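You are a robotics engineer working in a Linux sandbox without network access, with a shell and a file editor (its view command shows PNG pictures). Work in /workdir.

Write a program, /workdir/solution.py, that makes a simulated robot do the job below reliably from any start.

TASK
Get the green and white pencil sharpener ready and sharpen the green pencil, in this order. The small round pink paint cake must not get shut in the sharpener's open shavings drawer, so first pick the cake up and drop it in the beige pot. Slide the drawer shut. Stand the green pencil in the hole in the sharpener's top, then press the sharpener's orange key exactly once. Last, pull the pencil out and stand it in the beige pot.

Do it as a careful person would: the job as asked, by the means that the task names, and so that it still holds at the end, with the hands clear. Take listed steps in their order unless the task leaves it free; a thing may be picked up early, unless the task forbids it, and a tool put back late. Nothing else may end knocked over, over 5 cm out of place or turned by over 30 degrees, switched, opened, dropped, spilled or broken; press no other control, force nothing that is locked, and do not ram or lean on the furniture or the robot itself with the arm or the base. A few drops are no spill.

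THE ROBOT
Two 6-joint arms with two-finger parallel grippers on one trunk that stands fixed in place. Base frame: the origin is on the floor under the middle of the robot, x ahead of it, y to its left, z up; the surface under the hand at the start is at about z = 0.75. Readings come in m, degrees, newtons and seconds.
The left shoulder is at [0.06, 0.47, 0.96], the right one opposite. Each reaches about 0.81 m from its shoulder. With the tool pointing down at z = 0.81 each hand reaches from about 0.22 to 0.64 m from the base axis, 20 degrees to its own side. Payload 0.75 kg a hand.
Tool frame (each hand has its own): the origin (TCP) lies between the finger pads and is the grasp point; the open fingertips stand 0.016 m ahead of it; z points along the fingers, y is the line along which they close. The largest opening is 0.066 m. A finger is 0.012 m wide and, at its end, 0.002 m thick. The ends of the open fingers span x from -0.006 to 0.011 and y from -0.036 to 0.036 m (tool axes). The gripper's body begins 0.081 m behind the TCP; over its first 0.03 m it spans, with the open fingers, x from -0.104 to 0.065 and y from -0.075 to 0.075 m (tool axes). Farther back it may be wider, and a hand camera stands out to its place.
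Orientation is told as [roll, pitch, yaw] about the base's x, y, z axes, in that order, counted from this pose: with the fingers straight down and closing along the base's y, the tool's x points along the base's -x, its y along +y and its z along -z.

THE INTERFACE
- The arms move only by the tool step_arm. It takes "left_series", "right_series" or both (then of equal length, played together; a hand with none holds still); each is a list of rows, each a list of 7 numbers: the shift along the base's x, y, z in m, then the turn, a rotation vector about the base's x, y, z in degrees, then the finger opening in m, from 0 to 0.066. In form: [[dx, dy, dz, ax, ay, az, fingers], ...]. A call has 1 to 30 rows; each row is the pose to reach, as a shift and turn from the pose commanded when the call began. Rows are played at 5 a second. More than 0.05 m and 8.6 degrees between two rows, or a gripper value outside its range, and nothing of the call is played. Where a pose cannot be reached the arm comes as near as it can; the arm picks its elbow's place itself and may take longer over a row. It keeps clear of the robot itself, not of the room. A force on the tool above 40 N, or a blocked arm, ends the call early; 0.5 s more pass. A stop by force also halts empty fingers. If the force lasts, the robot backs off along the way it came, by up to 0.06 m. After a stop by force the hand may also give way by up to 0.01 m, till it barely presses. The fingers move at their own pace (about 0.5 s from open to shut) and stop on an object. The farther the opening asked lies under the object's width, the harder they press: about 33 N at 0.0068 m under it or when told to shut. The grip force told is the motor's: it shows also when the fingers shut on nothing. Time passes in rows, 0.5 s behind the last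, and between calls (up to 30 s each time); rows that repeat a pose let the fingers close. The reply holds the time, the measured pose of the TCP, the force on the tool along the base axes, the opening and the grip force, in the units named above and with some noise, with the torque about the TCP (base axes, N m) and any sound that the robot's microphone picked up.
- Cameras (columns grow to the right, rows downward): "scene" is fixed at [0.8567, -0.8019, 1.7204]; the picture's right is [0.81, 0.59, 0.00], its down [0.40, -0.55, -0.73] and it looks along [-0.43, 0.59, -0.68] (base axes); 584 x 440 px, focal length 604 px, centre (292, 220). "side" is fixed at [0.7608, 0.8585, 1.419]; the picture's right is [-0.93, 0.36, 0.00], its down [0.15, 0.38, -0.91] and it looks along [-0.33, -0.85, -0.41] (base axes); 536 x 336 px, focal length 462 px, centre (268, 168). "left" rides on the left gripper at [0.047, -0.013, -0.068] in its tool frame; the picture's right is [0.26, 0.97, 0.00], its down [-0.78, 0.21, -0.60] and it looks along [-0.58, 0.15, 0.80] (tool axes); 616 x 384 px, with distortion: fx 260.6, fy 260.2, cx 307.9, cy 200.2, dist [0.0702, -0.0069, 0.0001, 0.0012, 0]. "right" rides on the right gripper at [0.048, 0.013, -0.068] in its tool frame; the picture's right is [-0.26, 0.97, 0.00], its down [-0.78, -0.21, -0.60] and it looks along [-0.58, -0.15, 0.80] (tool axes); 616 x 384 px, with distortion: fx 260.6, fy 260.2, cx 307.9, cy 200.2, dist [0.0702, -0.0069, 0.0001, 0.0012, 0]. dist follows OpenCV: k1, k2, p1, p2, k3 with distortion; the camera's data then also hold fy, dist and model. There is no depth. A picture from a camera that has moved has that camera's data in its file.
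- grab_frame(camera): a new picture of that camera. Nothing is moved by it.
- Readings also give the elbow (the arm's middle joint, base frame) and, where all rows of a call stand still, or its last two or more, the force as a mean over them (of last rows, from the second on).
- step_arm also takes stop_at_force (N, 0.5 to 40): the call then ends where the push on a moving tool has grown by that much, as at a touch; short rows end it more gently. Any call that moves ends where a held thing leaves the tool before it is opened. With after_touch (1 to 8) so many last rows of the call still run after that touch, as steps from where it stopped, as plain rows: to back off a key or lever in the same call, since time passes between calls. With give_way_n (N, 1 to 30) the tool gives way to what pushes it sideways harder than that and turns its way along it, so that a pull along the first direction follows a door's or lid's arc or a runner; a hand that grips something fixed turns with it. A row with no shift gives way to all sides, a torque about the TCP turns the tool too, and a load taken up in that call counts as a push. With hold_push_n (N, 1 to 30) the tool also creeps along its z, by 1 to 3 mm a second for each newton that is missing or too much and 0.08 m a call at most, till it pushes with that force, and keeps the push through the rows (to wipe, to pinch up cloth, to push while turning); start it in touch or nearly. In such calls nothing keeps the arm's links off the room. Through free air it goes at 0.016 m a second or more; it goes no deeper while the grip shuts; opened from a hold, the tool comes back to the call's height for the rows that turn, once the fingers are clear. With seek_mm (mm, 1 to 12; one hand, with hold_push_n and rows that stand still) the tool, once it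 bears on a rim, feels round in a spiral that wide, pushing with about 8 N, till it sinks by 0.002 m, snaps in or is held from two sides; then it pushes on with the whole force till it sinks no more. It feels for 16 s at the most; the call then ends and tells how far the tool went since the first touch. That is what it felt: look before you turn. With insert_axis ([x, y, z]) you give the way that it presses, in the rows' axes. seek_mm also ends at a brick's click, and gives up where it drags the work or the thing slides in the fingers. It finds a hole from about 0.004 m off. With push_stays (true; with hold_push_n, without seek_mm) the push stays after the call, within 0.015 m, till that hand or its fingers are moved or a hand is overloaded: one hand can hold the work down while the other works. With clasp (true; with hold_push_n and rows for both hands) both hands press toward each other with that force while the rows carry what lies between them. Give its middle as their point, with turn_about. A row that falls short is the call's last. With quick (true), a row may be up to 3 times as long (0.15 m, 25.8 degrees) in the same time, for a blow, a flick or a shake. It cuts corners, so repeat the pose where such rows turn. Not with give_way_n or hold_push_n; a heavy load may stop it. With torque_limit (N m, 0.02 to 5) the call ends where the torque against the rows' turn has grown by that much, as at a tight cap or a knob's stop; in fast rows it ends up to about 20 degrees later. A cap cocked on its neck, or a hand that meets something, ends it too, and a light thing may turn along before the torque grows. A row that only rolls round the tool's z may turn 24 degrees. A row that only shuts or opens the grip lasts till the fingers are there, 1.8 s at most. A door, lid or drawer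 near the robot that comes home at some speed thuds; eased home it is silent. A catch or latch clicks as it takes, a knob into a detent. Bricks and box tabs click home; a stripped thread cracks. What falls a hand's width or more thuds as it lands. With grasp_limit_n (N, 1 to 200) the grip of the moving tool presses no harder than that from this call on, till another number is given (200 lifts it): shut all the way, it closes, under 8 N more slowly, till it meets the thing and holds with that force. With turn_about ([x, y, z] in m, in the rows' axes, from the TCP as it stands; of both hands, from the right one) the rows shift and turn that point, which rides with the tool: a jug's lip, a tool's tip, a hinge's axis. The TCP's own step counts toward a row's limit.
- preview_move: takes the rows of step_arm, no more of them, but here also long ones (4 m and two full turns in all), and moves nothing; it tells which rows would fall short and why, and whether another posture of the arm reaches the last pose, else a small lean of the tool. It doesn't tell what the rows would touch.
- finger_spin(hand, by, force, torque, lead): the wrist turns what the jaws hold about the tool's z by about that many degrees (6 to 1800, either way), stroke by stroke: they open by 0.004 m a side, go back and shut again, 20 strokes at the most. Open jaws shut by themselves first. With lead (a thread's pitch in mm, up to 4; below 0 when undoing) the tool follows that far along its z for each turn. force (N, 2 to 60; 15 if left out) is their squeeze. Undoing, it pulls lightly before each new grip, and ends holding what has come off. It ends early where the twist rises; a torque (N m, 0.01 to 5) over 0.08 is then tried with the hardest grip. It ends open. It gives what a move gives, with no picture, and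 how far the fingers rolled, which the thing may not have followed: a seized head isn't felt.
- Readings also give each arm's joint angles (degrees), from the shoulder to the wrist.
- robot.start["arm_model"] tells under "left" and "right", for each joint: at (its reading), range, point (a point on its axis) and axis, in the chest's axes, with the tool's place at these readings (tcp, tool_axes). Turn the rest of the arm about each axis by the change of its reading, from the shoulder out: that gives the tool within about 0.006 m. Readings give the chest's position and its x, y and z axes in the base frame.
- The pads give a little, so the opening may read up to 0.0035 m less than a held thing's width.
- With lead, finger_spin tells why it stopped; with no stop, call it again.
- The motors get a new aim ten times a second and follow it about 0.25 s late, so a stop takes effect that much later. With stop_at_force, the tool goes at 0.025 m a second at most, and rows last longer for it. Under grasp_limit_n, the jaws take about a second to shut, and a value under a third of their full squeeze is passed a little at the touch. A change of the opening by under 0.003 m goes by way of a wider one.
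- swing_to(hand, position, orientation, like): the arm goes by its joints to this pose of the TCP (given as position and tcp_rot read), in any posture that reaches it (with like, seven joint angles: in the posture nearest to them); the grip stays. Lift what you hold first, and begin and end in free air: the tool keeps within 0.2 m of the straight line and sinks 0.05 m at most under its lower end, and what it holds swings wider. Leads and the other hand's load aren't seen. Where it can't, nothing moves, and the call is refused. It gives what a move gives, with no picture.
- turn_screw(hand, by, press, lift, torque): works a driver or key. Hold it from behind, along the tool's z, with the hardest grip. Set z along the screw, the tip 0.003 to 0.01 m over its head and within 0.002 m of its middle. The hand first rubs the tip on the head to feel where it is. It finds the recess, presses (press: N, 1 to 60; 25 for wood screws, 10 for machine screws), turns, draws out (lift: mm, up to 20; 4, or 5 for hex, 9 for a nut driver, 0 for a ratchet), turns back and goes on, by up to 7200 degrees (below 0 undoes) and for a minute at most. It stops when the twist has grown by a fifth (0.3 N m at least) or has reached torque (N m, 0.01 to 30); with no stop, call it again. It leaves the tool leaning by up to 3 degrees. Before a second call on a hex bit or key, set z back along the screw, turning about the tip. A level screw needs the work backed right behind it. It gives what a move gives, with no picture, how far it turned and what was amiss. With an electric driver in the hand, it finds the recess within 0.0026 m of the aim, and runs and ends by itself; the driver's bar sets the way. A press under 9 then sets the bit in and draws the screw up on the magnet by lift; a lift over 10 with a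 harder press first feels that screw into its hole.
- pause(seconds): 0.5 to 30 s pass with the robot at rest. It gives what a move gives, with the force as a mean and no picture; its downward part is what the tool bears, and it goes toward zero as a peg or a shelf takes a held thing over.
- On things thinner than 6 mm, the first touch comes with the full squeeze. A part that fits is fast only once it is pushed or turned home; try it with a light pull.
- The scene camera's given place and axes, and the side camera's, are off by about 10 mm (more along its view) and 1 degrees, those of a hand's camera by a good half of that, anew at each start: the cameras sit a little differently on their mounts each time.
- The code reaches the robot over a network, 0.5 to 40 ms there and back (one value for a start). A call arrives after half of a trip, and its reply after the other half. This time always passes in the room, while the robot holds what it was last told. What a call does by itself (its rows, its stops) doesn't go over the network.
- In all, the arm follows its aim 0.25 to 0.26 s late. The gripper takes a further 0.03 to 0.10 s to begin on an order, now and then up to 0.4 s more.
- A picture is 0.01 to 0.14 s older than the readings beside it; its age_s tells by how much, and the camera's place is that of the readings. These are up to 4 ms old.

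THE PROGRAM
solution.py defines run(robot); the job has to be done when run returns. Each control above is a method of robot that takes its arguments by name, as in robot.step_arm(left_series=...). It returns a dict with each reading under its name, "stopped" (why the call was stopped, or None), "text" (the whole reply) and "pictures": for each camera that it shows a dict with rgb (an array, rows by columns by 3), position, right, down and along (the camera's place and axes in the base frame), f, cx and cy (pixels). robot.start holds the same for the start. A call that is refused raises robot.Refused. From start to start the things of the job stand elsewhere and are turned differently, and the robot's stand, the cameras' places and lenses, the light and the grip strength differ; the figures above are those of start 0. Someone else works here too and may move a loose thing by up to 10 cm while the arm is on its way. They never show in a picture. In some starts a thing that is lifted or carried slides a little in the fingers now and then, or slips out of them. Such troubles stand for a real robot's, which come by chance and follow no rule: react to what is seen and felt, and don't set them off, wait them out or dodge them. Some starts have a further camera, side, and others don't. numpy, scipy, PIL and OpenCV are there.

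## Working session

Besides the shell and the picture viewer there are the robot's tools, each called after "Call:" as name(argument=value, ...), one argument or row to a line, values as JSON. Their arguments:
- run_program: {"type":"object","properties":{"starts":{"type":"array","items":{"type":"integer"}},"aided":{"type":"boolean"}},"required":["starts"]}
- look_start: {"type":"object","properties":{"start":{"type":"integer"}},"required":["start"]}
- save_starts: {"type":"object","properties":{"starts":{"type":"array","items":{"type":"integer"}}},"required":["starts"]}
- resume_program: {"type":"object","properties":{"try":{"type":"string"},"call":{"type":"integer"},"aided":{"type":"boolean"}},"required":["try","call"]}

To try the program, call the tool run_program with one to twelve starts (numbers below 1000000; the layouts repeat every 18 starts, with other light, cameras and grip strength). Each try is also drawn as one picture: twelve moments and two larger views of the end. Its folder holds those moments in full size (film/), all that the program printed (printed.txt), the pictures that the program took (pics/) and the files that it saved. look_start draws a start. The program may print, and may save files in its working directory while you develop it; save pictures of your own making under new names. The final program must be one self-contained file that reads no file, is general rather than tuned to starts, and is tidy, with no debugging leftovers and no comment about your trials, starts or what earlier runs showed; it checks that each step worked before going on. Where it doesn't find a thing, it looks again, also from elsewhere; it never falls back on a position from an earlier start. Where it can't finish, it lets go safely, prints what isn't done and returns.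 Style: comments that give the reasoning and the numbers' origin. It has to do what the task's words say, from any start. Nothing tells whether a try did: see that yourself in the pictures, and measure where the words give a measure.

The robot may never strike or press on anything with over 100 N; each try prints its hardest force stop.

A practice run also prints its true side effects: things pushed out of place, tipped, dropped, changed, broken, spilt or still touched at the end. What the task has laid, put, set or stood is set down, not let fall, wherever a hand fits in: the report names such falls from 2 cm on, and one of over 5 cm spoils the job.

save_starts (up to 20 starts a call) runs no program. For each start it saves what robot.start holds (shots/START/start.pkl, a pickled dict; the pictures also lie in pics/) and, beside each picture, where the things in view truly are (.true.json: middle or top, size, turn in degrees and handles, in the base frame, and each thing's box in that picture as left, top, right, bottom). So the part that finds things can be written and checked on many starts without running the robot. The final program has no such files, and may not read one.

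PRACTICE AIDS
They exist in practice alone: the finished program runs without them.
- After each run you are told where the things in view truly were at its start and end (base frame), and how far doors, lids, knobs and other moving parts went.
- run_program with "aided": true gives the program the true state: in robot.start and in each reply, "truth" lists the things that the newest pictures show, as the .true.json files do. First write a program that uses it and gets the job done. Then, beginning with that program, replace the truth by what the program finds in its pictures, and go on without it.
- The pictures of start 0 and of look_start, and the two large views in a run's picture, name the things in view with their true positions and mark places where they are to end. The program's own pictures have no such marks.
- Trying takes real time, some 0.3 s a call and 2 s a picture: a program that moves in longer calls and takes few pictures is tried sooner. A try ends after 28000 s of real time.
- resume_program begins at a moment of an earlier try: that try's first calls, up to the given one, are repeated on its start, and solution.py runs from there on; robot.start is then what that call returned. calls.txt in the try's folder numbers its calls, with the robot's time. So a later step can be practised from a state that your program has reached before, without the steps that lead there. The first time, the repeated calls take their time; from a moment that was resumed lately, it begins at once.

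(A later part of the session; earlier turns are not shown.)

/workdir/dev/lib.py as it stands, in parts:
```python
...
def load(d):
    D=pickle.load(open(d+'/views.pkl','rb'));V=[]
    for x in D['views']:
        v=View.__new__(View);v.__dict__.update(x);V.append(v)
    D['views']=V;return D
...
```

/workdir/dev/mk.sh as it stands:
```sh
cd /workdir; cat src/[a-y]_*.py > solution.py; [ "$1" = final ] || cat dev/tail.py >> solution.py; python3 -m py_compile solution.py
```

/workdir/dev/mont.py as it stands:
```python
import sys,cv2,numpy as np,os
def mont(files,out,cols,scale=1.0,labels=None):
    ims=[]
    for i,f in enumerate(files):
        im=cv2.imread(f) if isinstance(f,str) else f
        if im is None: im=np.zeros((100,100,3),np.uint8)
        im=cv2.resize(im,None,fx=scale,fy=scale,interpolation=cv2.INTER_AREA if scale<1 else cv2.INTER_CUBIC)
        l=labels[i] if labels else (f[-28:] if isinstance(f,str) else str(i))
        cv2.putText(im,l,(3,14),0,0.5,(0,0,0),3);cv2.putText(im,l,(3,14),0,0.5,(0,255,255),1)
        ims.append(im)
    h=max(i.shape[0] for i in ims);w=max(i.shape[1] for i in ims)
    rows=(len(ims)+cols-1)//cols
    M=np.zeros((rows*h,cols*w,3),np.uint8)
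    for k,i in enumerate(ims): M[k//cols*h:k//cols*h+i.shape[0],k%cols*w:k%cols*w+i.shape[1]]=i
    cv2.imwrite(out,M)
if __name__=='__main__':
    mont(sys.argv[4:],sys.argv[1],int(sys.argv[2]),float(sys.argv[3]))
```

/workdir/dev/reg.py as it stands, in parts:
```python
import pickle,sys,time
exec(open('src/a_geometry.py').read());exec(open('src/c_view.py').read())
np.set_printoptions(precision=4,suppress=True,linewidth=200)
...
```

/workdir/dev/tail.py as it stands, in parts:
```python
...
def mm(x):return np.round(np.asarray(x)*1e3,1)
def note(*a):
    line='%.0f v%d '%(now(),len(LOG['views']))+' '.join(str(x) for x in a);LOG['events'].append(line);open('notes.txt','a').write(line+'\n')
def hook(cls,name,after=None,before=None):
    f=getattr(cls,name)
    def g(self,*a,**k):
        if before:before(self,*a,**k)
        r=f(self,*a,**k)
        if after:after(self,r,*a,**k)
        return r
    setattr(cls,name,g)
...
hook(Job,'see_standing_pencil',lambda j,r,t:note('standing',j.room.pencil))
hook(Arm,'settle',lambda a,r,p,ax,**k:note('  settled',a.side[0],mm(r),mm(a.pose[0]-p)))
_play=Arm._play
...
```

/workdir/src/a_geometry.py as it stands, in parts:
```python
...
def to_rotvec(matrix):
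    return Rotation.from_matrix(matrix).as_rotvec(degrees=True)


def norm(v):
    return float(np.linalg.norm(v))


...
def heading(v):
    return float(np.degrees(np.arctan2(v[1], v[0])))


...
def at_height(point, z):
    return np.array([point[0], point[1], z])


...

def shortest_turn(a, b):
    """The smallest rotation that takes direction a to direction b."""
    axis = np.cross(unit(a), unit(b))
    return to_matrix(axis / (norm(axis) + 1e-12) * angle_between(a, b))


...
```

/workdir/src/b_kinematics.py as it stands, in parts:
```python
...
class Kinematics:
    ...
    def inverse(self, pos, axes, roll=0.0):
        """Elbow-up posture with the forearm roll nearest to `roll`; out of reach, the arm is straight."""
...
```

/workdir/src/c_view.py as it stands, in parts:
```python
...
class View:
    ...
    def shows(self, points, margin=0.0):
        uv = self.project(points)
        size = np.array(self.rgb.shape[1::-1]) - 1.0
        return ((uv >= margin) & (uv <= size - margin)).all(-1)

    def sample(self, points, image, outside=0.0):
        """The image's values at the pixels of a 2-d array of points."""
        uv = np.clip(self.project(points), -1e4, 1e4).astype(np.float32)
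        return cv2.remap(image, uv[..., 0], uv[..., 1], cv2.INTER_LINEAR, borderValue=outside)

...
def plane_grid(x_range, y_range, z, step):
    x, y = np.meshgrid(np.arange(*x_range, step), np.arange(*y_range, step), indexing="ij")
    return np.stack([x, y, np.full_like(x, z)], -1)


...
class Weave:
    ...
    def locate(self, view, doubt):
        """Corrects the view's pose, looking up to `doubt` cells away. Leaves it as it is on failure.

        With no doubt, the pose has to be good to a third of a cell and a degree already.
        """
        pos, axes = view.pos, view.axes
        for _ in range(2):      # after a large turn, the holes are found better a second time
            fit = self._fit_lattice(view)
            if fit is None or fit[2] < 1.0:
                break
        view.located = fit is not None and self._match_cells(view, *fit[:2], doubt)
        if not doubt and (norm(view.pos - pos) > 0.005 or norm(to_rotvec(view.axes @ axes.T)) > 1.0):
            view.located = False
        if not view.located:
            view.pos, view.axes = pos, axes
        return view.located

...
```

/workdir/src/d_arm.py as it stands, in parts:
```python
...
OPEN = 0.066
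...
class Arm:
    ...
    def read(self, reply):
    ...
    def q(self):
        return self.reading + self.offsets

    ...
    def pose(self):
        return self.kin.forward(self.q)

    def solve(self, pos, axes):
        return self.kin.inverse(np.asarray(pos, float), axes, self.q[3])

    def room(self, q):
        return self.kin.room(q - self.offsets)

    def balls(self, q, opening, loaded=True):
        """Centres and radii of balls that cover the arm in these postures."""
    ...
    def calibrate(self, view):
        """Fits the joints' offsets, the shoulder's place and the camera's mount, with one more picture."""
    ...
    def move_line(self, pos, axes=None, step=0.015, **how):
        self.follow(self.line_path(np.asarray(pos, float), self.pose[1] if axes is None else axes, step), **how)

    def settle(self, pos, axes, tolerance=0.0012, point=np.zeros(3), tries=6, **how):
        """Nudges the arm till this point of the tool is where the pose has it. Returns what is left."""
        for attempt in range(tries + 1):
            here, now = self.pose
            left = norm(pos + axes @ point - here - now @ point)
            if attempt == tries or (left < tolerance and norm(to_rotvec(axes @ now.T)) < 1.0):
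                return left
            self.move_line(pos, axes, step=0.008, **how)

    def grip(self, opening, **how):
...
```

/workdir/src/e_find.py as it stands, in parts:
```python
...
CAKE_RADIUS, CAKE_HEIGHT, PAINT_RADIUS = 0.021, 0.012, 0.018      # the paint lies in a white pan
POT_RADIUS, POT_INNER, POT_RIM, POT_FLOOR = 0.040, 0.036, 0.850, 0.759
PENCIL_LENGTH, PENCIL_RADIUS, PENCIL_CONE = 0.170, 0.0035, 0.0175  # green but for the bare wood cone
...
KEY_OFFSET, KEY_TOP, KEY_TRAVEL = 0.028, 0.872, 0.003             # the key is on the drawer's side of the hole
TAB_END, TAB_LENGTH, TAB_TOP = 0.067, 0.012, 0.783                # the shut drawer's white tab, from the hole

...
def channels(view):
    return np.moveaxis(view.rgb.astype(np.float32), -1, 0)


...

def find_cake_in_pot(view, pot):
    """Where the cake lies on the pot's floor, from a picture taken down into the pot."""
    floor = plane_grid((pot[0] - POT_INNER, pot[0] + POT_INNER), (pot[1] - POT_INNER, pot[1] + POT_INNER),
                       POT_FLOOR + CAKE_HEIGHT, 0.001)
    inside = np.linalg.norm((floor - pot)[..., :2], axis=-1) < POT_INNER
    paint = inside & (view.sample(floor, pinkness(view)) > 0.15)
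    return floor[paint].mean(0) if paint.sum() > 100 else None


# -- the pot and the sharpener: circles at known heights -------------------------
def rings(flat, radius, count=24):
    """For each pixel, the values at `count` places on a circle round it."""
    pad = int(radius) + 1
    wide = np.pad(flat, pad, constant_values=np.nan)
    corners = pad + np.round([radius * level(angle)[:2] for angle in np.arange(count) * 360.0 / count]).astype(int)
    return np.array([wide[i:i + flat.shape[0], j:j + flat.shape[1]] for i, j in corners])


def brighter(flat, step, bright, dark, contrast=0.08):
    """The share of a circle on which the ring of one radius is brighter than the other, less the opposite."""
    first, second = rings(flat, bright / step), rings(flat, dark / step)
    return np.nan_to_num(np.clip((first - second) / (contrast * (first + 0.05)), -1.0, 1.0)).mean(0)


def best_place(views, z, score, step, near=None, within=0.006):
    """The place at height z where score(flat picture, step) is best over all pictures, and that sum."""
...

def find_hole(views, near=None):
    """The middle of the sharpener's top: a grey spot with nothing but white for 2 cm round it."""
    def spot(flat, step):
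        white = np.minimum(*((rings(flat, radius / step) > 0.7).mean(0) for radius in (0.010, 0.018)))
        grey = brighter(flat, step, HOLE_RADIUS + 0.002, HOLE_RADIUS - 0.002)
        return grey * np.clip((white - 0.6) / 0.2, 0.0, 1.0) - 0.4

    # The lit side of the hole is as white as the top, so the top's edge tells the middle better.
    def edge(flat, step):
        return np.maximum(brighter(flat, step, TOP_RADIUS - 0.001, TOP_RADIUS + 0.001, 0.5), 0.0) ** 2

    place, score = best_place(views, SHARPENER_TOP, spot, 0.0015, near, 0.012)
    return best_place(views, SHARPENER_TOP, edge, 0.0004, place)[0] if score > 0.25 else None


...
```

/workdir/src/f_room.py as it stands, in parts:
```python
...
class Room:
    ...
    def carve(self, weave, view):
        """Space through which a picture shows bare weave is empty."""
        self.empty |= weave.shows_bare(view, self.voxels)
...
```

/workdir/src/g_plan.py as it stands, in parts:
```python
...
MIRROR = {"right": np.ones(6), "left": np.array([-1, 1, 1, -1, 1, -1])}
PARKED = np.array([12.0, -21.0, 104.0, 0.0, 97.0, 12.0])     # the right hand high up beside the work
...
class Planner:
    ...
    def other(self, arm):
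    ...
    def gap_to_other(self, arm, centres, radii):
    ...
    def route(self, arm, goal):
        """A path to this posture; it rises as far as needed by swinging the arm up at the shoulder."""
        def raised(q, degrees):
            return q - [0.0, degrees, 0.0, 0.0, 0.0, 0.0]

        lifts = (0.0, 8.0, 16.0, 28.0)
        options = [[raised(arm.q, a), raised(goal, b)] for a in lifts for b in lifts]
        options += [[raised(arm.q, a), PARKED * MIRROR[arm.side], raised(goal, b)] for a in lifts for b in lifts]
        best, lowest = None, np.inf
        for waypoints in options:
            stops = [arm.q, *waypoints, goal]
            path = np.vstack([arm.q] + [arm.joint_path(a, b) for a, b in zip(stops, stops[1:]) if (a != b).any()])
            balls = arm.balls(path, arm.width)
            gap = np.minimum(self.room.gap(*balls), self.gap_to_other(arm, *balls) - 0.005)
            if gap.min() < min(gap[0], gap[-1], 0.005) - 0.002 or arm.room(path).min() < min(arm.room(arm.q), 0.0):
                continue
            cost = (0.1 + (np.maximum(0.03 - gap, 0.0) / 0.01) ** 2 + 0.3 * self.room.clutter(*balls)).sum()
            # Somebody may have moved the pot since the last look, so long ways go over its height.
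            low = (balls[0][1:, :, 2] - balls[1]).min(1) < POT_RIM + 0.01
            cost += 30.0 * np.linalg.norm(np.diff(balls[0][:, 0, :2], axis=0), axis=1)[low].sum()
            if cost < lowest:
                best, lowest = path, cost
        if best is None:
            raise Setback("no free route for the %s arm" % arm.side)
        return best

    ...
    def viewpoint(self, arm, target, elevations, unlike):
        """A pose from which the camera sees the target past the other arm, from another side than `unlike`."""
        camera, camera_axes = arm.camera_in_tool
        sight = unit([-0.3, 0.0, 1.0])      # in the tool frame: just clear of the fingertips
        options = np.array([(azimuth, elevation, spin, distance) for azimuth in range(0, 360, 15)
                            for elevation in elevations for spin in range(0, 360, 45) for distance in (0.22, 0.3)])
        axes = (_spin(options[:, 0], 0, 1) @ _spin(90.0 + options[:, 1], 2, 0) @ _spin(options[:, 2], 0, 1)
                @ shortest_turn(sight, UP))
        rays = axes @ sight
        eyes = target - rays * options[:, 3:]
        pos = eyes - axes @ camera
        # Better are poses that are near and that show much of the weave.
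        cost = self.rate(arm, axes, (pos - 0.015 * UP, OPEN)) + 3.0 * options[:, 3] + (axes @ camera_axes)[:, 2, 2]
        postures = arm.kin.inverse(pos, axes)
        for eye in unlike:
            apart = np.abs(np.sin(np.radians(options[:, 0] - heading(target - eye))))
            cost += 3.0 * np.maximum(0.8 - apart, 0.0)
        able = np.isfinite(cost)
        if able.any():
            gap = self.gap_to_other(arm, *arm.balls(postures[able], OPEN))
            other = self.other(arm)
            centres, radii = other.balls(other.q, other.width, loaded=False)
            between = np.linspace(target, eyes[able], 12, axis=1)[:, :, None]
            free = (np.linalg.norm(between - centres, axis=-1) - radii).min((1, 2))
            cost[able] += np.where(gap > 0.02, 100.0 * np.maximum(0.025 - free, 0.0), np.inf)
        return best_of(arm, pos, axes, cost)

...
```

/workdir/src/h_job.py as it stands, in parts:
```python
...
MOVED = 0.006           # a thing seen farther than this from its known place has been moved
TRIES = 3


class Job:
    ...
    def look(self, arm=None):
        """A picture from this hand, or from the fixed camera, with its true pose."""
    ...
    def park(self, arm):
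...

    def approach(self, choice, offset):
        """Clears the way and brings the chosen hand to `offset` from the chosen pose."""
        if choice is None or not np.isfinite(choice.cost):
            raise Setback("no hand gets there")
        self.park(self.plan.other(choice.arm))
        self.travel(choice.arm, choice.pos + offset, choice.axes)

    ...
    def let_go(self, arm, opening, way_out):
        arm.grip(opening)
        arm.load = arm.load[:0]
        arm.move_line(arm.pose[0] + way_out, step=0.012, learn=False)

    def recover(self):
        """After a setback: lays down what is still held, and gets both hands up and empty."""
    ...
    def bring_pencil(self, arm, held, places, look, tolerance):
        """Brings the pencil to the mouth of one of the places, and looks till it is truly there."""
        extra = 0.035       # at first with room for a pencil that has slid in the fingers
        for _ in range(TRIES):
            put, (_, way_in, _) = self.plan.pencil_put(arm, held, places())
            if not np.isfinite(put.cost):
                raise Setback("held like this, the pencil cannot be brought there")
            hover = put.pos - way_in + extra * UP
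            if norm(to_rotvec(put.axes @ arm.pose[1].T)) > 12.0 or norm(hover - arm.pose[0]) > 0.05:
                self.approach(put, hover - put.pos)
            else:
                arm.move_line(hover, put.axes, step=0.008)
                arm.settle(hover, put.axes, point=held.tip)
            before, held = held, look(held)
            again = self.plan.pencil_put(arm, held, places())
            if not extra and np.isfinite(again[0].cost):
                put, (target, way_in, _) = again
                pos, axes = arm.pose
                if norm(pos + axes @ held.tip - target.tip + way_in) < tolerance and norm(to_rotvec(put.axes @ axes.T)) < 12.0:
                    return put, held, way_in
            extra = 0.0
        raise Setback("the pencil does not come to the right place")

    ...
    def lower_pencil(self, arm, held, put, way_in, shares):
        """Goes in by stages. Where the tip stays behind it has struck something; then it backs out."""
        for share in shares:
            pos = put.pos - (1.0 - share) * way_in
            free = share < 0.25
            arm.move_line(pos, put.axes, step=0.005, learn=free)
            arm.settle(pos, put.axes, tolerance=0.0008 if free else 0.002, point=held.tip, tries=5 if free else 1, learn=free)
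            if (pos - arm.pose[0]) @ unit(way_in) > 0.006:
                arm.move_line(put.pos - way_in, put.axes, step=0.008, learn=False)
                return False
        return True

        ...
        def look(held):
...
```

View /tmp/a.png

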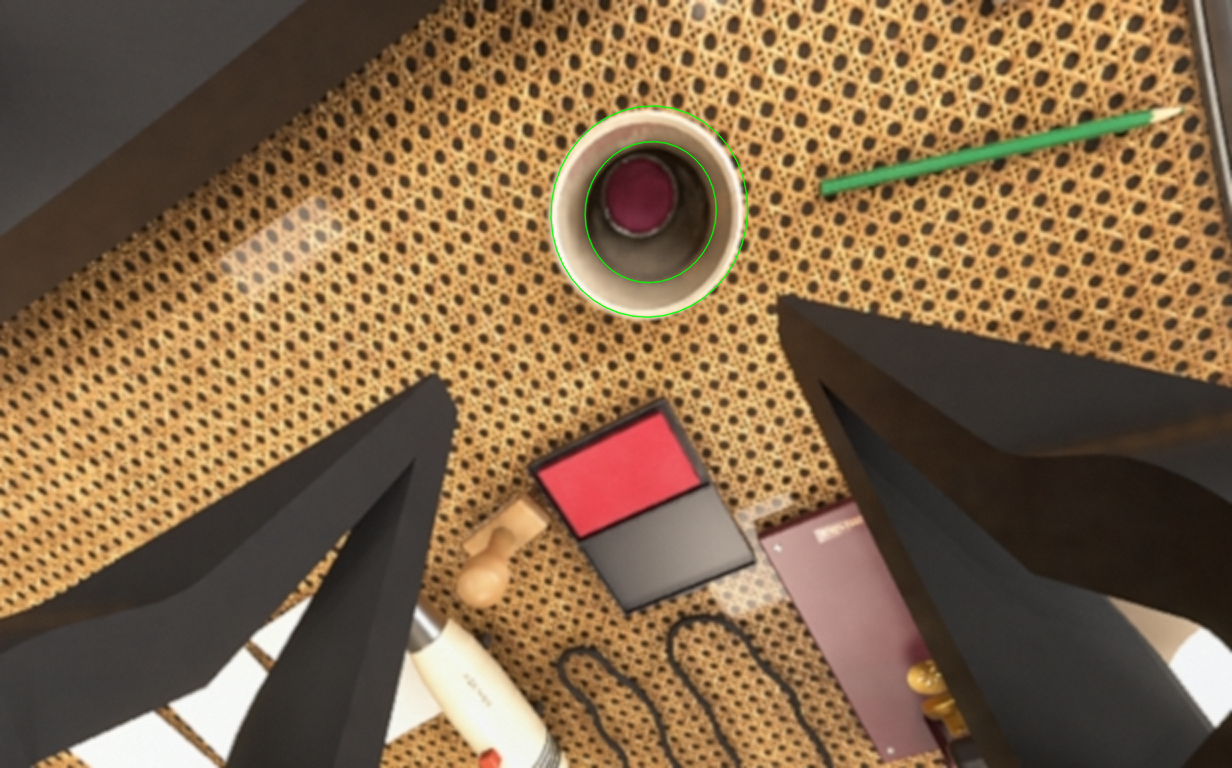

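```bash
cd /workdir; python3 - <<'E'
import re
p='src/e_find.py';s=open(p).read()
a=s.index('def find_cake_in_pot');b=s.index('# -- the pot and the sharpener')
s=s[:a].rstrip()+'\n\n\n'+s[b:]
new='''def find_cake_in_pot(view, pot):
    """Where the cake lies in the pot, from a picture taken down into it: by its paint, or else by its pan."""
    top = POT_FLOOR + CAKE_HEIGHT
    floor = plane_grid((pot[0] - POT_INNER, pot[0] + POT_INNER), (pot[1] - POT_INNER, pot[1] + POT_INNER), top, 0.001)
    red, green, _ = channels(view)
    # In the pot's shade the paint is dark red and scores 0.6 here; the beige walls stay under 0.3.
    paint = view.sample(floor, (red - green) / (red + 10.0)) > 0.42
    paint &= np.linalg.norm((floor - pot)[..., :2], axis=-1) < POT_INNER
    if paint.sum() > 100:
        return floor[paint].mean(0)

    def pan(flat, step):
        return brighter(flat, step, CAKE_RADIUS - 0.0015, CAKE_RADIUS + 0.002)

    place, score = best_place([view], top, pan, 0.001, at_height(pot, top), POT_INNER - CAKE_RADIUS)
    return place if score > 0.65 else None


'''
a=s.index('def find_hole')
s=s[:a]+new+s[a:]
s=s.replace('0.850, 0.759','0.850, 0.756')
open(p,'w').write(s)
E
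cat > dev/t20.py <<'E'
exec(open('/workdir/dev/lib.py').read())
D=load('runs/008_start7');V=D['views']
pot=np.array([0.3079,-0.1137,0.85])
def pan(flat, step):
    return brighter(flat, step, CAKE_RADIUS - 0.0015, CAKE_RADIUS + 0.002)
for k,v in enumerate(V):
    if norm((v.pos-pot)[:2])<0.03 and v.shows(pot):
        print(k,v.pos,find_cake_in_pot(v,pot),best_place([v],0.768,pan,0.001,at_height(pot,0.768),0.015))
E
python3 dev/t20.py; sh dev/mk.sh; cat runs/008_start7/calls.txt | sed -n 1,60p | cut -c1-110
```

```text
14 [ 0.3045 -0.1078  1.0782] [ 0.2965 -0.114   0.768 ] (array([ 0.2969, -0.1137,  0.768 ]), np.float32(1.0))
27 [ 0.3007 -0.1147  1.0783] [ 0.2965 -0.1142  0.768 ] (array([ 0.2969, -0.1157,  0.768 ]), np.float32(1.0))
29 [ 0.302  -0.1166  1.0745] [ 0.2965 -0.1143  0.768 ] (array([ 0.2969, -0.1147,  0.768 ]), np.float32(1.0))
31 [ 0.307  -0.1086  1.0745] [ 0.2965 -0.1141  0.768 ] (array([ 0.2969, -0.1147,  0.768 ]), np.float32(1.0))
33 [ 0.3048 -0.1198  1.0733] [ 0.2962 -0.1142  0.768 ] (array([ 0.2969, -0.1157,  0.768 ]), np.float32(1.0))
35 [ 0.311  -0.122   1.0737] [ 0.2962 -0.1143  0.768 ] (array([ 0.2969, -0.1157,  0.768 ]), np.float32(0.9877887))
37 [ 0.3157 -0.118   1.0762] [ 0.2963 -0.1142  0.768 ] (array([ 0.2979, -0.1147,  0.768 ]), np.float32(1.0))
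39 [ 0.3153 -0.1173  1.0749] [ 0.2966 -0.1143  0.768 ] (array([ 0.2969, -0.1157,  0.768 ]), np.float32(1.0))
41 [ 0.3127 -0.1186  1.072 ] [ 0.2964 -0.1144  0.768 ] (array([ 0.2979, -0.1147,  0.768 ]), np.float32(0.9818887))
43 [ 0.3146 -0.1198  1.0745] [ 0.2964 -0.1144  0.768 ] (array([ 0.2969, -0.1147,  0.768 ]), np.float32(1.0))
45 [ 0.3105 -0.1204  1.0744] [ 0.2963 -0.1144  0.768 ] (array([ 0.2969, -0.1137,  0.768 ]), np.float32(0.98382807))
58 [ 0.3002 -0.1144  1.0781] [ 0.2966 -0.1142  0.768 ] (array([ 0.2969, -0.1147,  0.768 ]), np.float32(1.0))
60 [ 0.3015 -0.1161  1.0739] [ 0.2965 -0.1143  0.768 ] (array([ 0.2969, -0.1157,  0.768 ]), np.float32(1.0))
62 [ 0.3103 -0.1083  1.0765] [ 0.2965 -0.1143  0.768 ] (array([ 0.2969, -0.1147,  0.768 ]), np.float32(1.0))
64 [ 0.308  -0.1216  1.0733] [ 0.2963 -0.1142  0.768 ] (array([ 0.2969, -0.1157,  0.768 ]), np.float32(1.0))
66 [ 0.3121 -0.1215  1.075 ] [ 0.2963 -0.1143  0.768 ] (array([ 0.2979, -0.1147,  0.768 ]), np.float32(0.92687017))
68 [ 0.3161 -0.1168  1.074 ] [ 0.2965 -0.1142  0.768 ] (array([ 0.2979, -0.1137,  0.768 ]), np.float32(0.9158452))
70 [ 0.3139 -0.1162  1.0749] [ 0.2965 -0.1143  0.768 ] (array([ 0.2969, -0.1147,  0.768 ]), np.float32(1.0))
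72 [ 0.3118 -0.1222  1.076 ] [ 0.2965 -0.1143  0.768 ] (array([ 0.2969, -0.1157,  0.768 ]), np.float32(1.0))
74 [ 0.3118 -0.1211  1.0749] [ 0.2965 -0.1144  0.768 ] (array([ 0.2969, -0.1137,  0.768 ]), np.float32(1.0))
76 [ 0.3104 -0.1211  1.0726] [ 0.2963 -0.1145  0.768 ] (array([ 0.2969, -0.1147,  0.768 ]), np.float32(0.94757503))
1 0.8 s swing_to
2 1.5 s swing_to
3 5.5 s step_arm
4 9.8 s step_arm
5 9.8 s grab_frame
6 13.5 s step_arm
7 13.5 s grab_frame
8 19.6 s step_arm
9 19.6 s grab_frame
10 24.4 s step_arm
11 24.4 s grab_frame
12 30.9 s step_arm
13 35.0 s step_arm
14 35.0 s grab_frame
15 39.1 s step_arm
16 39.1 s grab_frame
17 44.5 s step_arm
18 44.5 s grab_frame
19 48.8 s step_arm
20 53.6 s step_arm
21 53.6 s grab_frame
22 58.9 s step_arm
23 59.0 s grab_frame
24 63.3 s step_arm
25 63.3 s grab_frame
26 69.9 s step_arm
27 72.7 s step_arm
28 72.7 s grab_frame
29 77.4 s step_arm
30 77.4 s grab_frame
31 82.0 s step_arm
32 89.0 s step_arm
33 95.4 s step_arm
34 95.4 s grab_frame
35 96.7 s step_arm
36 98.7 s step_arm
37 100.0 s step_arm
38 101.3 s step_arm
39 102.6 s step_arm
40 104.3 s step_arm
41 106.0 s step_arm
42 107.9 s step_arm
43 113.1 s step_arm
44 113.1 s grab_frame
45 115.5 s step_arm
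46 117.2 s step_arm
47 118.5 s step_arm
48 120.5 s step_arm
49 121.7 s step_arm
50 124.3 s step_arm
51 124.3 s grab_frame
52 125.5 s step_arm
53 127.5 s step_arm
54 131.4 s step_arm
55 132.4 s step_arm
56 133.3 s step_arm
57 133.3 s grab_frame
58 136.9 s step_arm
59 136.9 s grab_frame
60 142.7 s step_arm
```

Call:
run_program(
  starts=[7],
  aided=true,
)

```text
start 7: the program crashed; ended at 226 s after 103 calls; force stops 0; side effects: pencil is still touched; picture: runs/009_start7/film.png
truly, at the start (base frame, m): rose paint cake middle [0.49, -0.04, 0.756], turned 34.0 degrees; brush pot middle [0.31, -0.118, 0.8], turned -111.0 degrees; shavings drawer middle [0.54, 0.028, 0.772], slid to 0.054 (shut 0.0, open 0.055); coloured pencil middle [0.372, 0.052, 0.753], turned 71.0 degrees; sharpener hole top [0.614, 0.03, 0.823], turned -89.0 degrees; sharpener key middle [0.586, 0.029, 0.867], slid to -0.0 (shut 0.0, open 0.003); eraser middle [0.3, 0.1, 0.756], turned -90.0 degrees; ink pad middle [0.449, -0.215, 0.756], turned -90.0 degrees; rubber stamp middle [0.45, -0.31, 0.789], turned -78.0 degrees; ink pad lid middle [0.521, -0.215, 0.753], turned to 180.0 degrees (shut 0.0, open 180.0); electric pencil sharpener middle [0.614, 0.03, 0.808], turned -89.0 degrees; embosser lever middle [0.649, -0.09, 0.846], turned to -24.0 degrees (shut -24.0, open 1.0); dryer switch middle [0.59, -0.4, 0.805], slid to 0.0 (shut 0.0, open 0.01); craft dryer middle [0.555, -0.4, 0.776], turned 180.0 degrees; card embosser middle [0.65, -0.09, 0.775], turned -90.0 degrees
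truly, at the end (base frame, m): rose paint cake middle [0.305, -0.117, 0.762], turned 14.0 degrees; brush pot middle [0.31, -0.118, 0.8], turned -111.0 degrees; shavings drawer middle [0.594, 0.029, 0.772], slid to 0.0 (shut 0.0, open 0.055); coloured pencil middle [0.612, 0.031, 0.988], turned 176.0 degrees; sharpener hole top [0.614, 0.03, 0.823], turned -89.0 degrees; sharpener key middle [0.586, 0.029, 0.867], slid to -0.0 (shut 0.0, open 0.003); electric pencil sharpener middle [0.614, 0.03, 0.808], turned -89.0 degrees; embosser lever middle [0.649, -0.09, 0.846], turned to -24.0 degrees (shut -24.0, open 1.0); eraser middle [0.3, 0.1, 0.756], turned -90.0 degrees; card embosser middle [0.65, -0.09, 0.775], turned -90.0 degrees; electric pencil sharpener cord middle [0.761, 0.028, 0.764]; electric pencil sharpener plug middle [0.86, 0.03, 0.814], turned -90.0 degrees; ink pad middle [0.449, -0.215, 0.756], turned -90.0 degrees; ink pad lid middle [0.521, -0.215, 0.753], turned to 180.0 degrees (shut 0.0, open 180.0); rubber stamp middle [0.45, -0.31, 0.789], turned -78.0 degrees; craft dryer cord middle [0.708, -0.302, 0.754]
truly, parts that move: shavings drawer slides from 0 (shut) to 55 (open) mm: 54 at the start, 0 to 54 on the way, 0 at the end; sharpener key slides from 0 (shut) to 3 (open) mm: -0 at the start, -0 to -0 on the way, -0 at the end; ink pad lid turns from 0 (shut) to 180 (open) degrees: 180 at the start, 180 to 180 on the way, 180 at the end; embosser lever turns from -24 (shut) to 1 (open) degrees: -24 at the start, -24 to -24 on the way, -24 at the end; dryer switch slides from 0 (shut) to 10 (open) mm: 0 at the start, 0 to 0 on the way, 0 at the end
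^^^^^^^^^^^^^^^^^^^^^^^^^^^^^^^^^^^^^^^^^^^^^^^^^^^^^^^^^^^^^^^^^^^^^^^^^^^^^^^^^
  File "solution.py", line 1549, in bring_pencil
    before, held = held, look(held)
                         ~~~~^^^^^^
  File "solution.py", line 1577, in <lambda>
    arm, held, self.hole_places, lambda held: self.see_held_pencil(arm, held, self.room.sharpener.hole), 0.003)
                                              ~~~~~~~~~~~~~~~~~~~~^^^^^^^^^^^^^^^^^^^^^^^^^^^^^^^^^^^^^
  File "solution.py", line 1530, in see_held_pencil
    pencil = self.watch(finder, tip + 0.02 * UP, least=2, elevations=(25, 40, 55))
  File "solution.py", line 1299, in watch
    views.append(self.look_at(target, elevations, views))
                 ~~~~~~~~~~~~^^^^^^^^^^^^^^^^^^^^^^^^^^^
  File "solution.py", line 1287, in look_at
    self.travel(choice.arm, choice.pos, choice.axes)
    ~~~~~~~~~~~^^^^^^^^^^^^^^^^^^^^^^^^^^^^^^^^^^^^^
  File "solution.py", line 1349, in travel
    arm.follow(self.plan.route(arm, arm.kin.inverse(pos, axes)))
               ~~~~~~~~~~~~~~~^^^^^^^^^^^^^^^^^^^^^^^^^^^^^^^^^
  File "solution.py", line 1111, in route
    raise Setback("no free route for the %s arm" % arm.side)
<run_path>.Setback: no free route for the left arm

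During handling of the above exception, another exception occurred:

Traceback (most recent call last):
  File "solution.py", line 1718, in run
    try:_run(robot)
        ~~~~^^^^^^^
  File "solution.py", line 1666, in run
    while steps and job.attempt(steps[0][1]):
                    ~~~~~~~~~~~^^^^^^^^^^^^^
  File "solution.py", line 1655, in attempt
    self.recover()
    ~~~~~~~~~~~~^^
  File "solution.py", line 1684, in g
    r=f(self,*a,**k)
  File "solution.py", line 1399, in recover
    self.approach(place, BACK_OFF * UP)
    ~~~~~~~~~~~~~^^^^^^^^^^^^^^^^^^^^^^
  File "solution.py", line 1684, in g
    r=f(self,*a,**k)
  File "solution.py", line 1360, in approach
    self.park(self.plan.other(choice.arm))
    ~~~~~~~~~^^^^^^^^^^^^^^^^^^^^^^^^^^^^^
  File "solution.py", line 1354, in park
    arm.follow(self.plan.route(arm, goal))
               ~~~~~~~~~~~~~~~^^^^^^^^^^^
  File "solution.py", line 1111, in route
    raise Setback("no free route for the %s arm" % arm.side)
<run_path>.Setback: no free route for the left arm
```

```bash
cd /workdir; cat runs/009_start7/notes.txt | cut -c1-260; cat runs/009_start7/printed.txt | head -5
```

```text
82 v12 survey cake [ 0.488  -0.0378  0.7607] pot [ 0.3086 -0.1144  0.85  ] Sharpener(hole=array([0.6112, 0.0315, 0.866 ]), front=array([-0.9995, -0.0326,  0.    ]), drawer=np.float64(0.054000000000000076)) Pencil(tip=array([0.3976, 0.1337, 0.7541]), along=arra
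82 v12 >> drop_cake
89 v12 approach ('r c2.4 t29 h19', array([ 0.4823, -0.0399,  0.7675]))
102 v13   settled r 1.2 [-0.7 -0.6 -0.8]
105 v13   settled r 0.7 [-0.7 -0.1  0.3]
107 v13 took [-0.3 -0.5  0.4] w 40.1
109 v13 approach ('r c0.5 t0 h0', array([ 0.3097, -0.1148,  0.8648]))
114 v14 pot [ 0.31   -0.1157  0.85  ]
116 v14   settled r 1.7 [0.6 0.9 1.3]
126 v15 >> shut_drawer
127 v15 approach ('r c1.9 t34 h29', array([0.4651, 0.0218, 0.7887]))
138 v17   settled r 0.6 [ 0.  -0.5 -0.3]
156 v19 sharpener Sharpener(hole=array([0.6114, 0.0314, 0.866 ]), front=array([-0.9993, -0.0377,  0.    ]), drawer=np.float64(-0.001999999999999974))
156 v19 >> stand_pencil_in_hole
158 v19 approach ('r c1.5 t10 h71', array([0.3594, 0.0228, 0.7672]))
178 v20   settled r 2.3 [-0.7 -1.6 -1.5]
181 v20   settled r 0.1 [-0.  -0.1  0.1]
182 v20 took [ 1.2 -0.2  0.1] w 6.4
182 v20 held [-112.9    1.    33.8] [ 0.9844  0.0016 -0.1757] tip [0.3976 0.1337 0.7541] hole [0.6114 0.0314 0.866 ]
185 v20 approach ('r c0.3 t79 h22', array([0.5986, 0.0274, 0.94  ]))
212 v23 held [-115.3   -2.    34.5] [ 0.985   0.0142 -0.1722] tip [0.6104 0.0344 0.912 ] hole [0.6116 0.0316 0.866 ]
223 v23   settled r 4.1 [-0.9  1.1 -3.2]
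224 v23 SETBACK no free route for the left arm
224 v23 >> recover
226 v23 approach ('r c0.5 t9 h-14', array([ 0.4187, -0.0213,  0.7688]))
226 v23 SETBACK no free route for the left arm
226 v23 right [ 0.86  0.37 -0.28 -3.53 -0.29  2.73] [-5.7  5.3 -0.1] [ 2.2 -4.8 -7.8  0.  -0.2 -0.1] 11
226 v23 left [ 0.53 -0.26  0.35 -1.71 -3.63  3.52] [-13.3   2.9  -0.7] [-0.9  6.6  8.6 -0.6  0.   0.1] 7
setback: no free route for the left arm
Traceback (most recent call last):
  File "solution.py", line 1651, in attempt
    step()
    ~~~~^^
```

View /workdir/runs/009_start7/film.png

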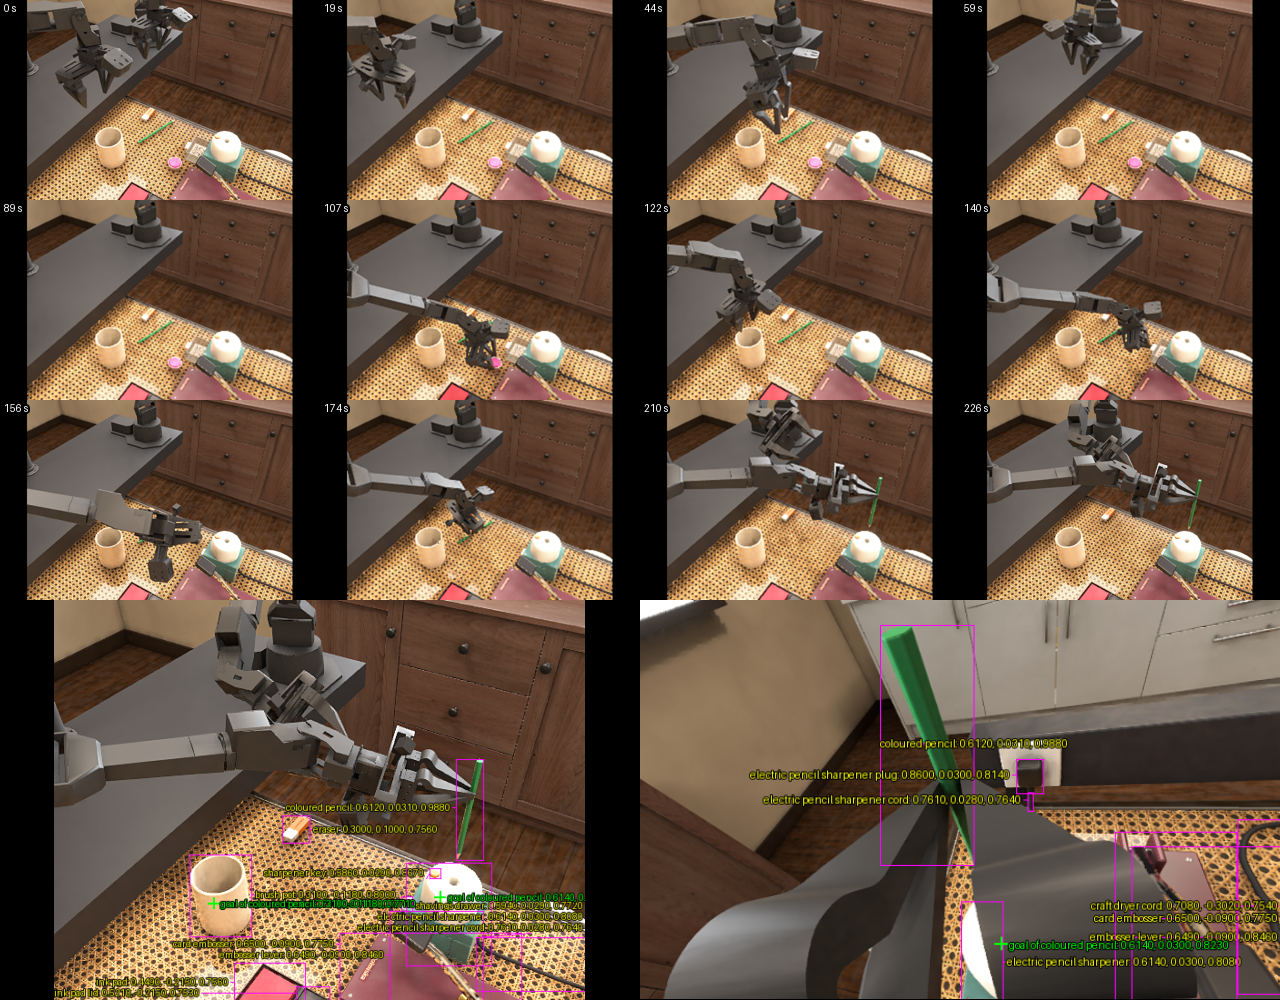

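```bash
cd /workdir; cat >> dev/lib.py <<'E'

class Fake:
    def __init__(s,start):s.start=start
def offline(D,k,start=None):
    """a Job in the state of view k (calibration redone from the views)"""
    st=dict(D['start']);sn=pickle.load(open('/workdir/shots/0/start.pkl','rb'));st['pictures']=sn['pictures']
    j=Job(Fake(st));j.weave.origin=D['weave']
    for v in D['views'][:k+1]:
        if v.located:
            j.room.carve(j.weave,v)
            if v.cam!='scene':
                a=j.arms[v.cam];a.shots.append((*v.taken,v.pos,v.axes));a.camera_in_tool=v.taken[1:];a.last=v
    for s,a in j.arms.items():
        a.shots.pop();a.calibrate(a.last);a.reading=D['views'][k].q[s]-a.offsets
    return j
E
cat > dev/t21.py <<'E'
exec(open('/workdir/dev/lib.py').read())
D=load('runs/009_start7');V=D['views']
for k in range(15,len(V)):print(k,V[k].cam,V[k].located,V[k].pos,V[k].q['right'].round(),V[k].q['left'].round())
for k in (20,21,22):
    j=offline(D,k);l,r=j.arms['left'],j.arms['right'];r.width=0.006
    print(k,j.plan.gap_to_other(l,*l.balls(l.q,OPEN)))
cv2.imwrite('/tmp/a.png',np.vstack([np.hstack([V[a].rgb[...,::-1] for a in p]) for p in((17,19),(20,21))]))
E
python3 dev/t21.py
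```

```text
15 right True [ 0.3734 -0.0134  0.8692] [ 54.  44.  72. -25.  34.  41.] [-12. -22. 104.   0.  97. -12.]
16 scene True [ 0.7238 -0.4897  1.4561] [ 54.  44.  72. -25.  34.  41.] [-12. -22. 104.   0.  97. -12.]
17 right True [ 0.5087 -0.062   1.0147] [32. 38. 70. 41. 47. 82.] [-12. -22. 104.   0.  97. -12.]
18 scene True [ 0.7238 -0.4897  1.4561] [32. 38. 70. 41. 47. 82.] [-12. -22. 104.   0.  97. -12.]
19 right True [ 0.3192 -0.0438  0.871 ] [ 57.  46.  68.   3.  57. -15.] [-12. -22. 104.   0.  97. -12.]
20 left True [0.5518 0.1472 1.1052] [ 49.  46.  55.  91. -26.  95.] [-23.  36.  53. -41.  64. -84.]
21 left True [0.3432 0.0346 1.0501] [ 49.  46.  55.  91. -26.  95.] [-68.  24. 100. -82. -55. -81.]
22 scene True [ 0.7238 -0.4897  1.4561] [ 49.  46.  55.  91. -26.  95.] [-68.  24. 100. -82. -55. -81.]
20 0.05333379718529946
21 0.042609026206596505
22 0.042609026206596505
```

View /tmp/a.png

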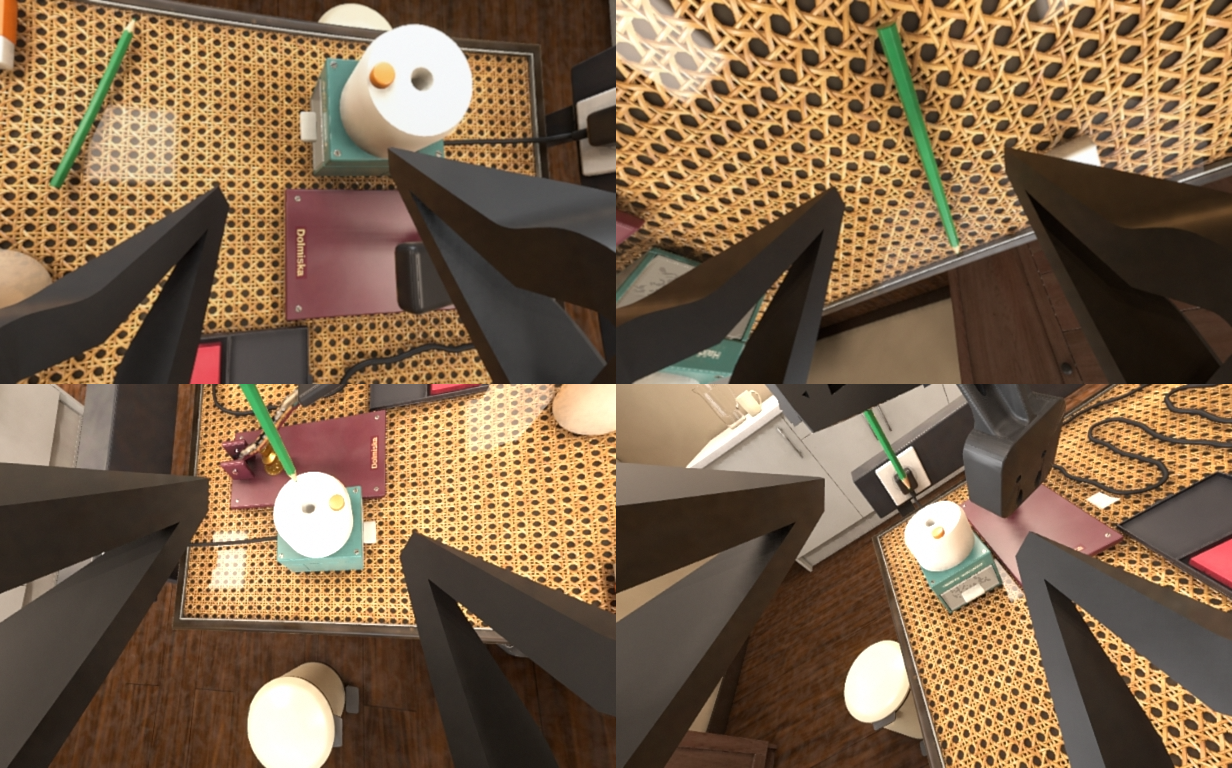

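```bash
cd /workdir; python3 - <<'E'
def sub(p,a,b):
    s=open(p).read();assert s.count(a)==1,(p,a,s.count(a));open(p,'w').write(s.replace(a,b))
g='src/g_plan.py'
sub(g,'''        """A path to this posture; it rises as far as needed by swinging the arm up at the shoulder."""
        def raised(q, degrees):
            return q - [0.0, degrees, 0.0, 0.0, 0.0, 0.0]

        lifts = (0.0, 8.0, 16.0, 28.0)
        options = [[raised(arm.q, a), raised(goal, b)] for a in lifts for b in lifts]
        options += [[raised(arm.q, a), PARKED * MIRROR[arm.side], raised(goal, b)] for a in lifts for b in lifts]
        best, lowest = None, np.inf
''','''        """A path to this posture; at both ends the arm swings up and outward as far as needed."""
        swings = [np.array([-out, -up, 0.0, 0.0, 0.0, 0.0]) * MIRROR[arm.side]
                  for out, up in ((0, 0), (0, 8), (0, 16), (0, 28), (18, 6), (35, 14))]
        options = [[arm.q + first, *between, goal + last] for first in swings for last in swings
                   for between in ([], [PARKED * MIRROR[arm.side]])]
        best, lowest = None, np.inf
''')
sub(g,'''            if cost < lowest:
                best, lowest = path, cost
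''','''            if len(arm.load):       # what slips out beyond the table's edge is lost
                cost += 10.0 * np.maximum(balls[0][:, 0, 1] - self.room.table_end, 0.0).sum()
            if cost < lowest:
                best, lowest = path, cost
''')
sub(g,'''            cost[able] += np.where(gap > 0.02, 100.0 * np.maximum(0.025 - free, 0.0), np.inf)
''','''            cost[able] += np.where(gap > 0.025, 100.0 * np.maximum(0.025 - free, 0.0), np.inf)
            cost[able] += 25.0 * np.maximum(0.09 - gap, 0.0)
''')
d='src/d_arm.py'
sub(d,'''        """Nudges the arm till this point of the tool is where the pose has it. Returns what is left."""
        for attempt in range(tries + 1):
            here, now = self.pose
            left = norm(pos + axes @ point - here - now @ point)
            if attempt == tries or (left < tolerance and norm(to_rotvec(axes @ now.T)) < 1.0):
                return left
            self.move_line(pos, axes, step=0.008, **how)
''','''        """Nudges the arm till this point of the tool is where the pose has it (one tolerance, or one an axis)."""
        for _ in range(tries):
            here, now = self.pose
            if norm((pos + axes @ point - here - now @ point) / tolerance) < 1.0 and turn_between(axes, now) < 1.0:
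                return
            self.move_line(pos, axes, step=0.008, **how)
''')
sub('src/a_geometry.py','''def shortest_turn(a, b):''','''def turn_between(axes, other_axes):
    return norm(to_rotvec(axes @ other_axes.T))


def shortest_turn(a, b):''')
sub('src/c_view.py','norm(to_rotvec(view.axes @ axes.T)) > 1.0','turn_between(view.axes, axes) > 1.0')
sub('src/e_find.py','= 0.067, 0.012, 0.783','= 0.066, 0.012, 0.783')
h='src/h_job.py'
sub(h,'''            if norm(to_rotvec(put.axes @ arm.pose[1].T)) > 12.0 or norm(hover - arm.pose[0]) > 0.05:
                self.approach(put, hover - put.pos)
            else:
                arm.move_line(hover, put.axes, step=0.008)
                arm.settle(hover, put.axes, point=held.tip)
            before, held = held, look(held)
''','''            if turn_between(put.axes, arm.pose[1]) > 12.0 or norm(hover - arm.pose[0]) > 0.06:
                self.approach(put, hover - put.pos)
            else:
                self.make_room(arm, hover, put.axes)
                arm.move_line(hover, put.axes, step=0.008)
                arm.settle(hover, put.axes, ON_LINE, held.tip)
            held = look(held)
''')
sub(h,'''                if norm(pos + axes @ held.tip - target.tip + way_in) < tolerance and norm(to_rotvec(put.axes @ axes.T)) < 12.0:
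''','''                off = pos + axes @ held.tip - target.tip + way_in
                if norm(off * [1.0, 1.0, 0.4]) < tolerance and turn_between(put.axes, axes) < 12.0:
''')
sub(h,'''    def approach(self, choice, offset):''','''    def make_room(self, arm, pos, axes):
        """Parks the other arm if it would be in the way of this pose."""
        if self.plan.gap_to_other(arm, *arm.balls(arm.solve(pos, axes), arm.width)) < 0.03:
            self.park(self.plan.other(arm))

    def approach(self, choice, offset):''')
sub(h,'''        arm.load = arm.load[:0]
        arm.move_line(arm.pose[0] + way_out, step=0.012, learn=False)
''','''        arm.load = arm.load[:0]
        self.make_room(arm, arm.pose[0] + way_out, arm.pose[1])
        arm.move_line(arm.pose[0] + way_out, step=0.012, learn=False)
''')
sub(h,'''        for share in shares:
            pos = put.pos''','''        self.make_room(arm, put.pos, put.axes)
        for share in shares:
            pos = put.pos''')
sub(h,'''tolerance=0.0008 if free else 0.002, point=held.tip, tries=5 if free else 1, learn=free)''','''ON_LINE if free else 2.0 * ON_LINE, held.tip, tries=5 if free else 1, learn=free)''')
sub(h,'''TRIES = 3
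''','''ON_LINE = np.array([0.001, 0.001, 0.003])       # the pencil's tip has to be right sideways more than in height
TRIES = 3
''')
t='dev/tail.py'
sub(t,"hook(Arm,'settle',lambda a,r,p,ax,**k:note('  settled',a.side[0],mm(r),mm(a.pose[0]-p)))","""hook(Arm,'settle',lambda a,r,p,ax,tolerance=0,point=np.zeros(3),**k:note('  settled',a.side[0],mm(a.pose[0]+a.pose[1]@point-p-ax@point)))
def _f0(a,path,**k):a.q0=a.q.copy()
hook(Arm,'follow',lambda a,r,path,**k:open('moves.txt','a').write('%.0f %s n%d want %s err %s push %s F %s\\n'%(now(),a.side[0],len(path),(path[-1]-a.q0).round(2),(a.q-path[-1]).round(2),np.where(path[-1]>a.q0,a.push[1],a.push[0]).round(2),a.reply[a.side+'_force'])),before=_f0)""")
E
cat > dev/t21.py <<'E'
exec(open('/workdir/dev/lib.py').read())
D=load('runs/009_start7');V=D['views']
j=offline(D,22);l,r=j.arms['left'],j.arms['right'];r.width=0.006
t=time.time();p=j.plan.route(l,PARKED*MIRROR['left']);print(len(p),time.time()-t,j.plan.gap_to_other(l,*l.balls(p,OPEN)).min())
T=np.array([0.611,0.032,0.93]);un=[]
for _ in range(3):
    c=j.plan.viewpoint(l,T,(25,40,55),un);eye=c.pos+c.axes@l.camera_in_tool[0];un.append(eye);q=l.kin.inverse(c.pos,c.axes)
    print(c.cost,eye,heading(eye-T),q.round(),j.plan.gap_to_other(l,*l.balls(q,OPEN)))
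E
python3 dev/t21.py; sh dev/mk.sh
```

```text
39 0.5842981338500977 0.01821154220617645
0.09708767435959853 [0.5674 0.1948 1.0714] 105.0000000000536 [-15.  45.  51. -63.  72. -54.] 0.09502111676240223
1.0171154949496863 [0.3755 0.1679 1.0568] 150.00000000004533 [ -39.    7.  127.    5.  -31. -143.] 0.07812208203433067
1.7210399047975948 [0.611  0.2005 1.0714] 90.0 [-13.  50.  45. -67.  76. -91.] 0.09234491356275258
```

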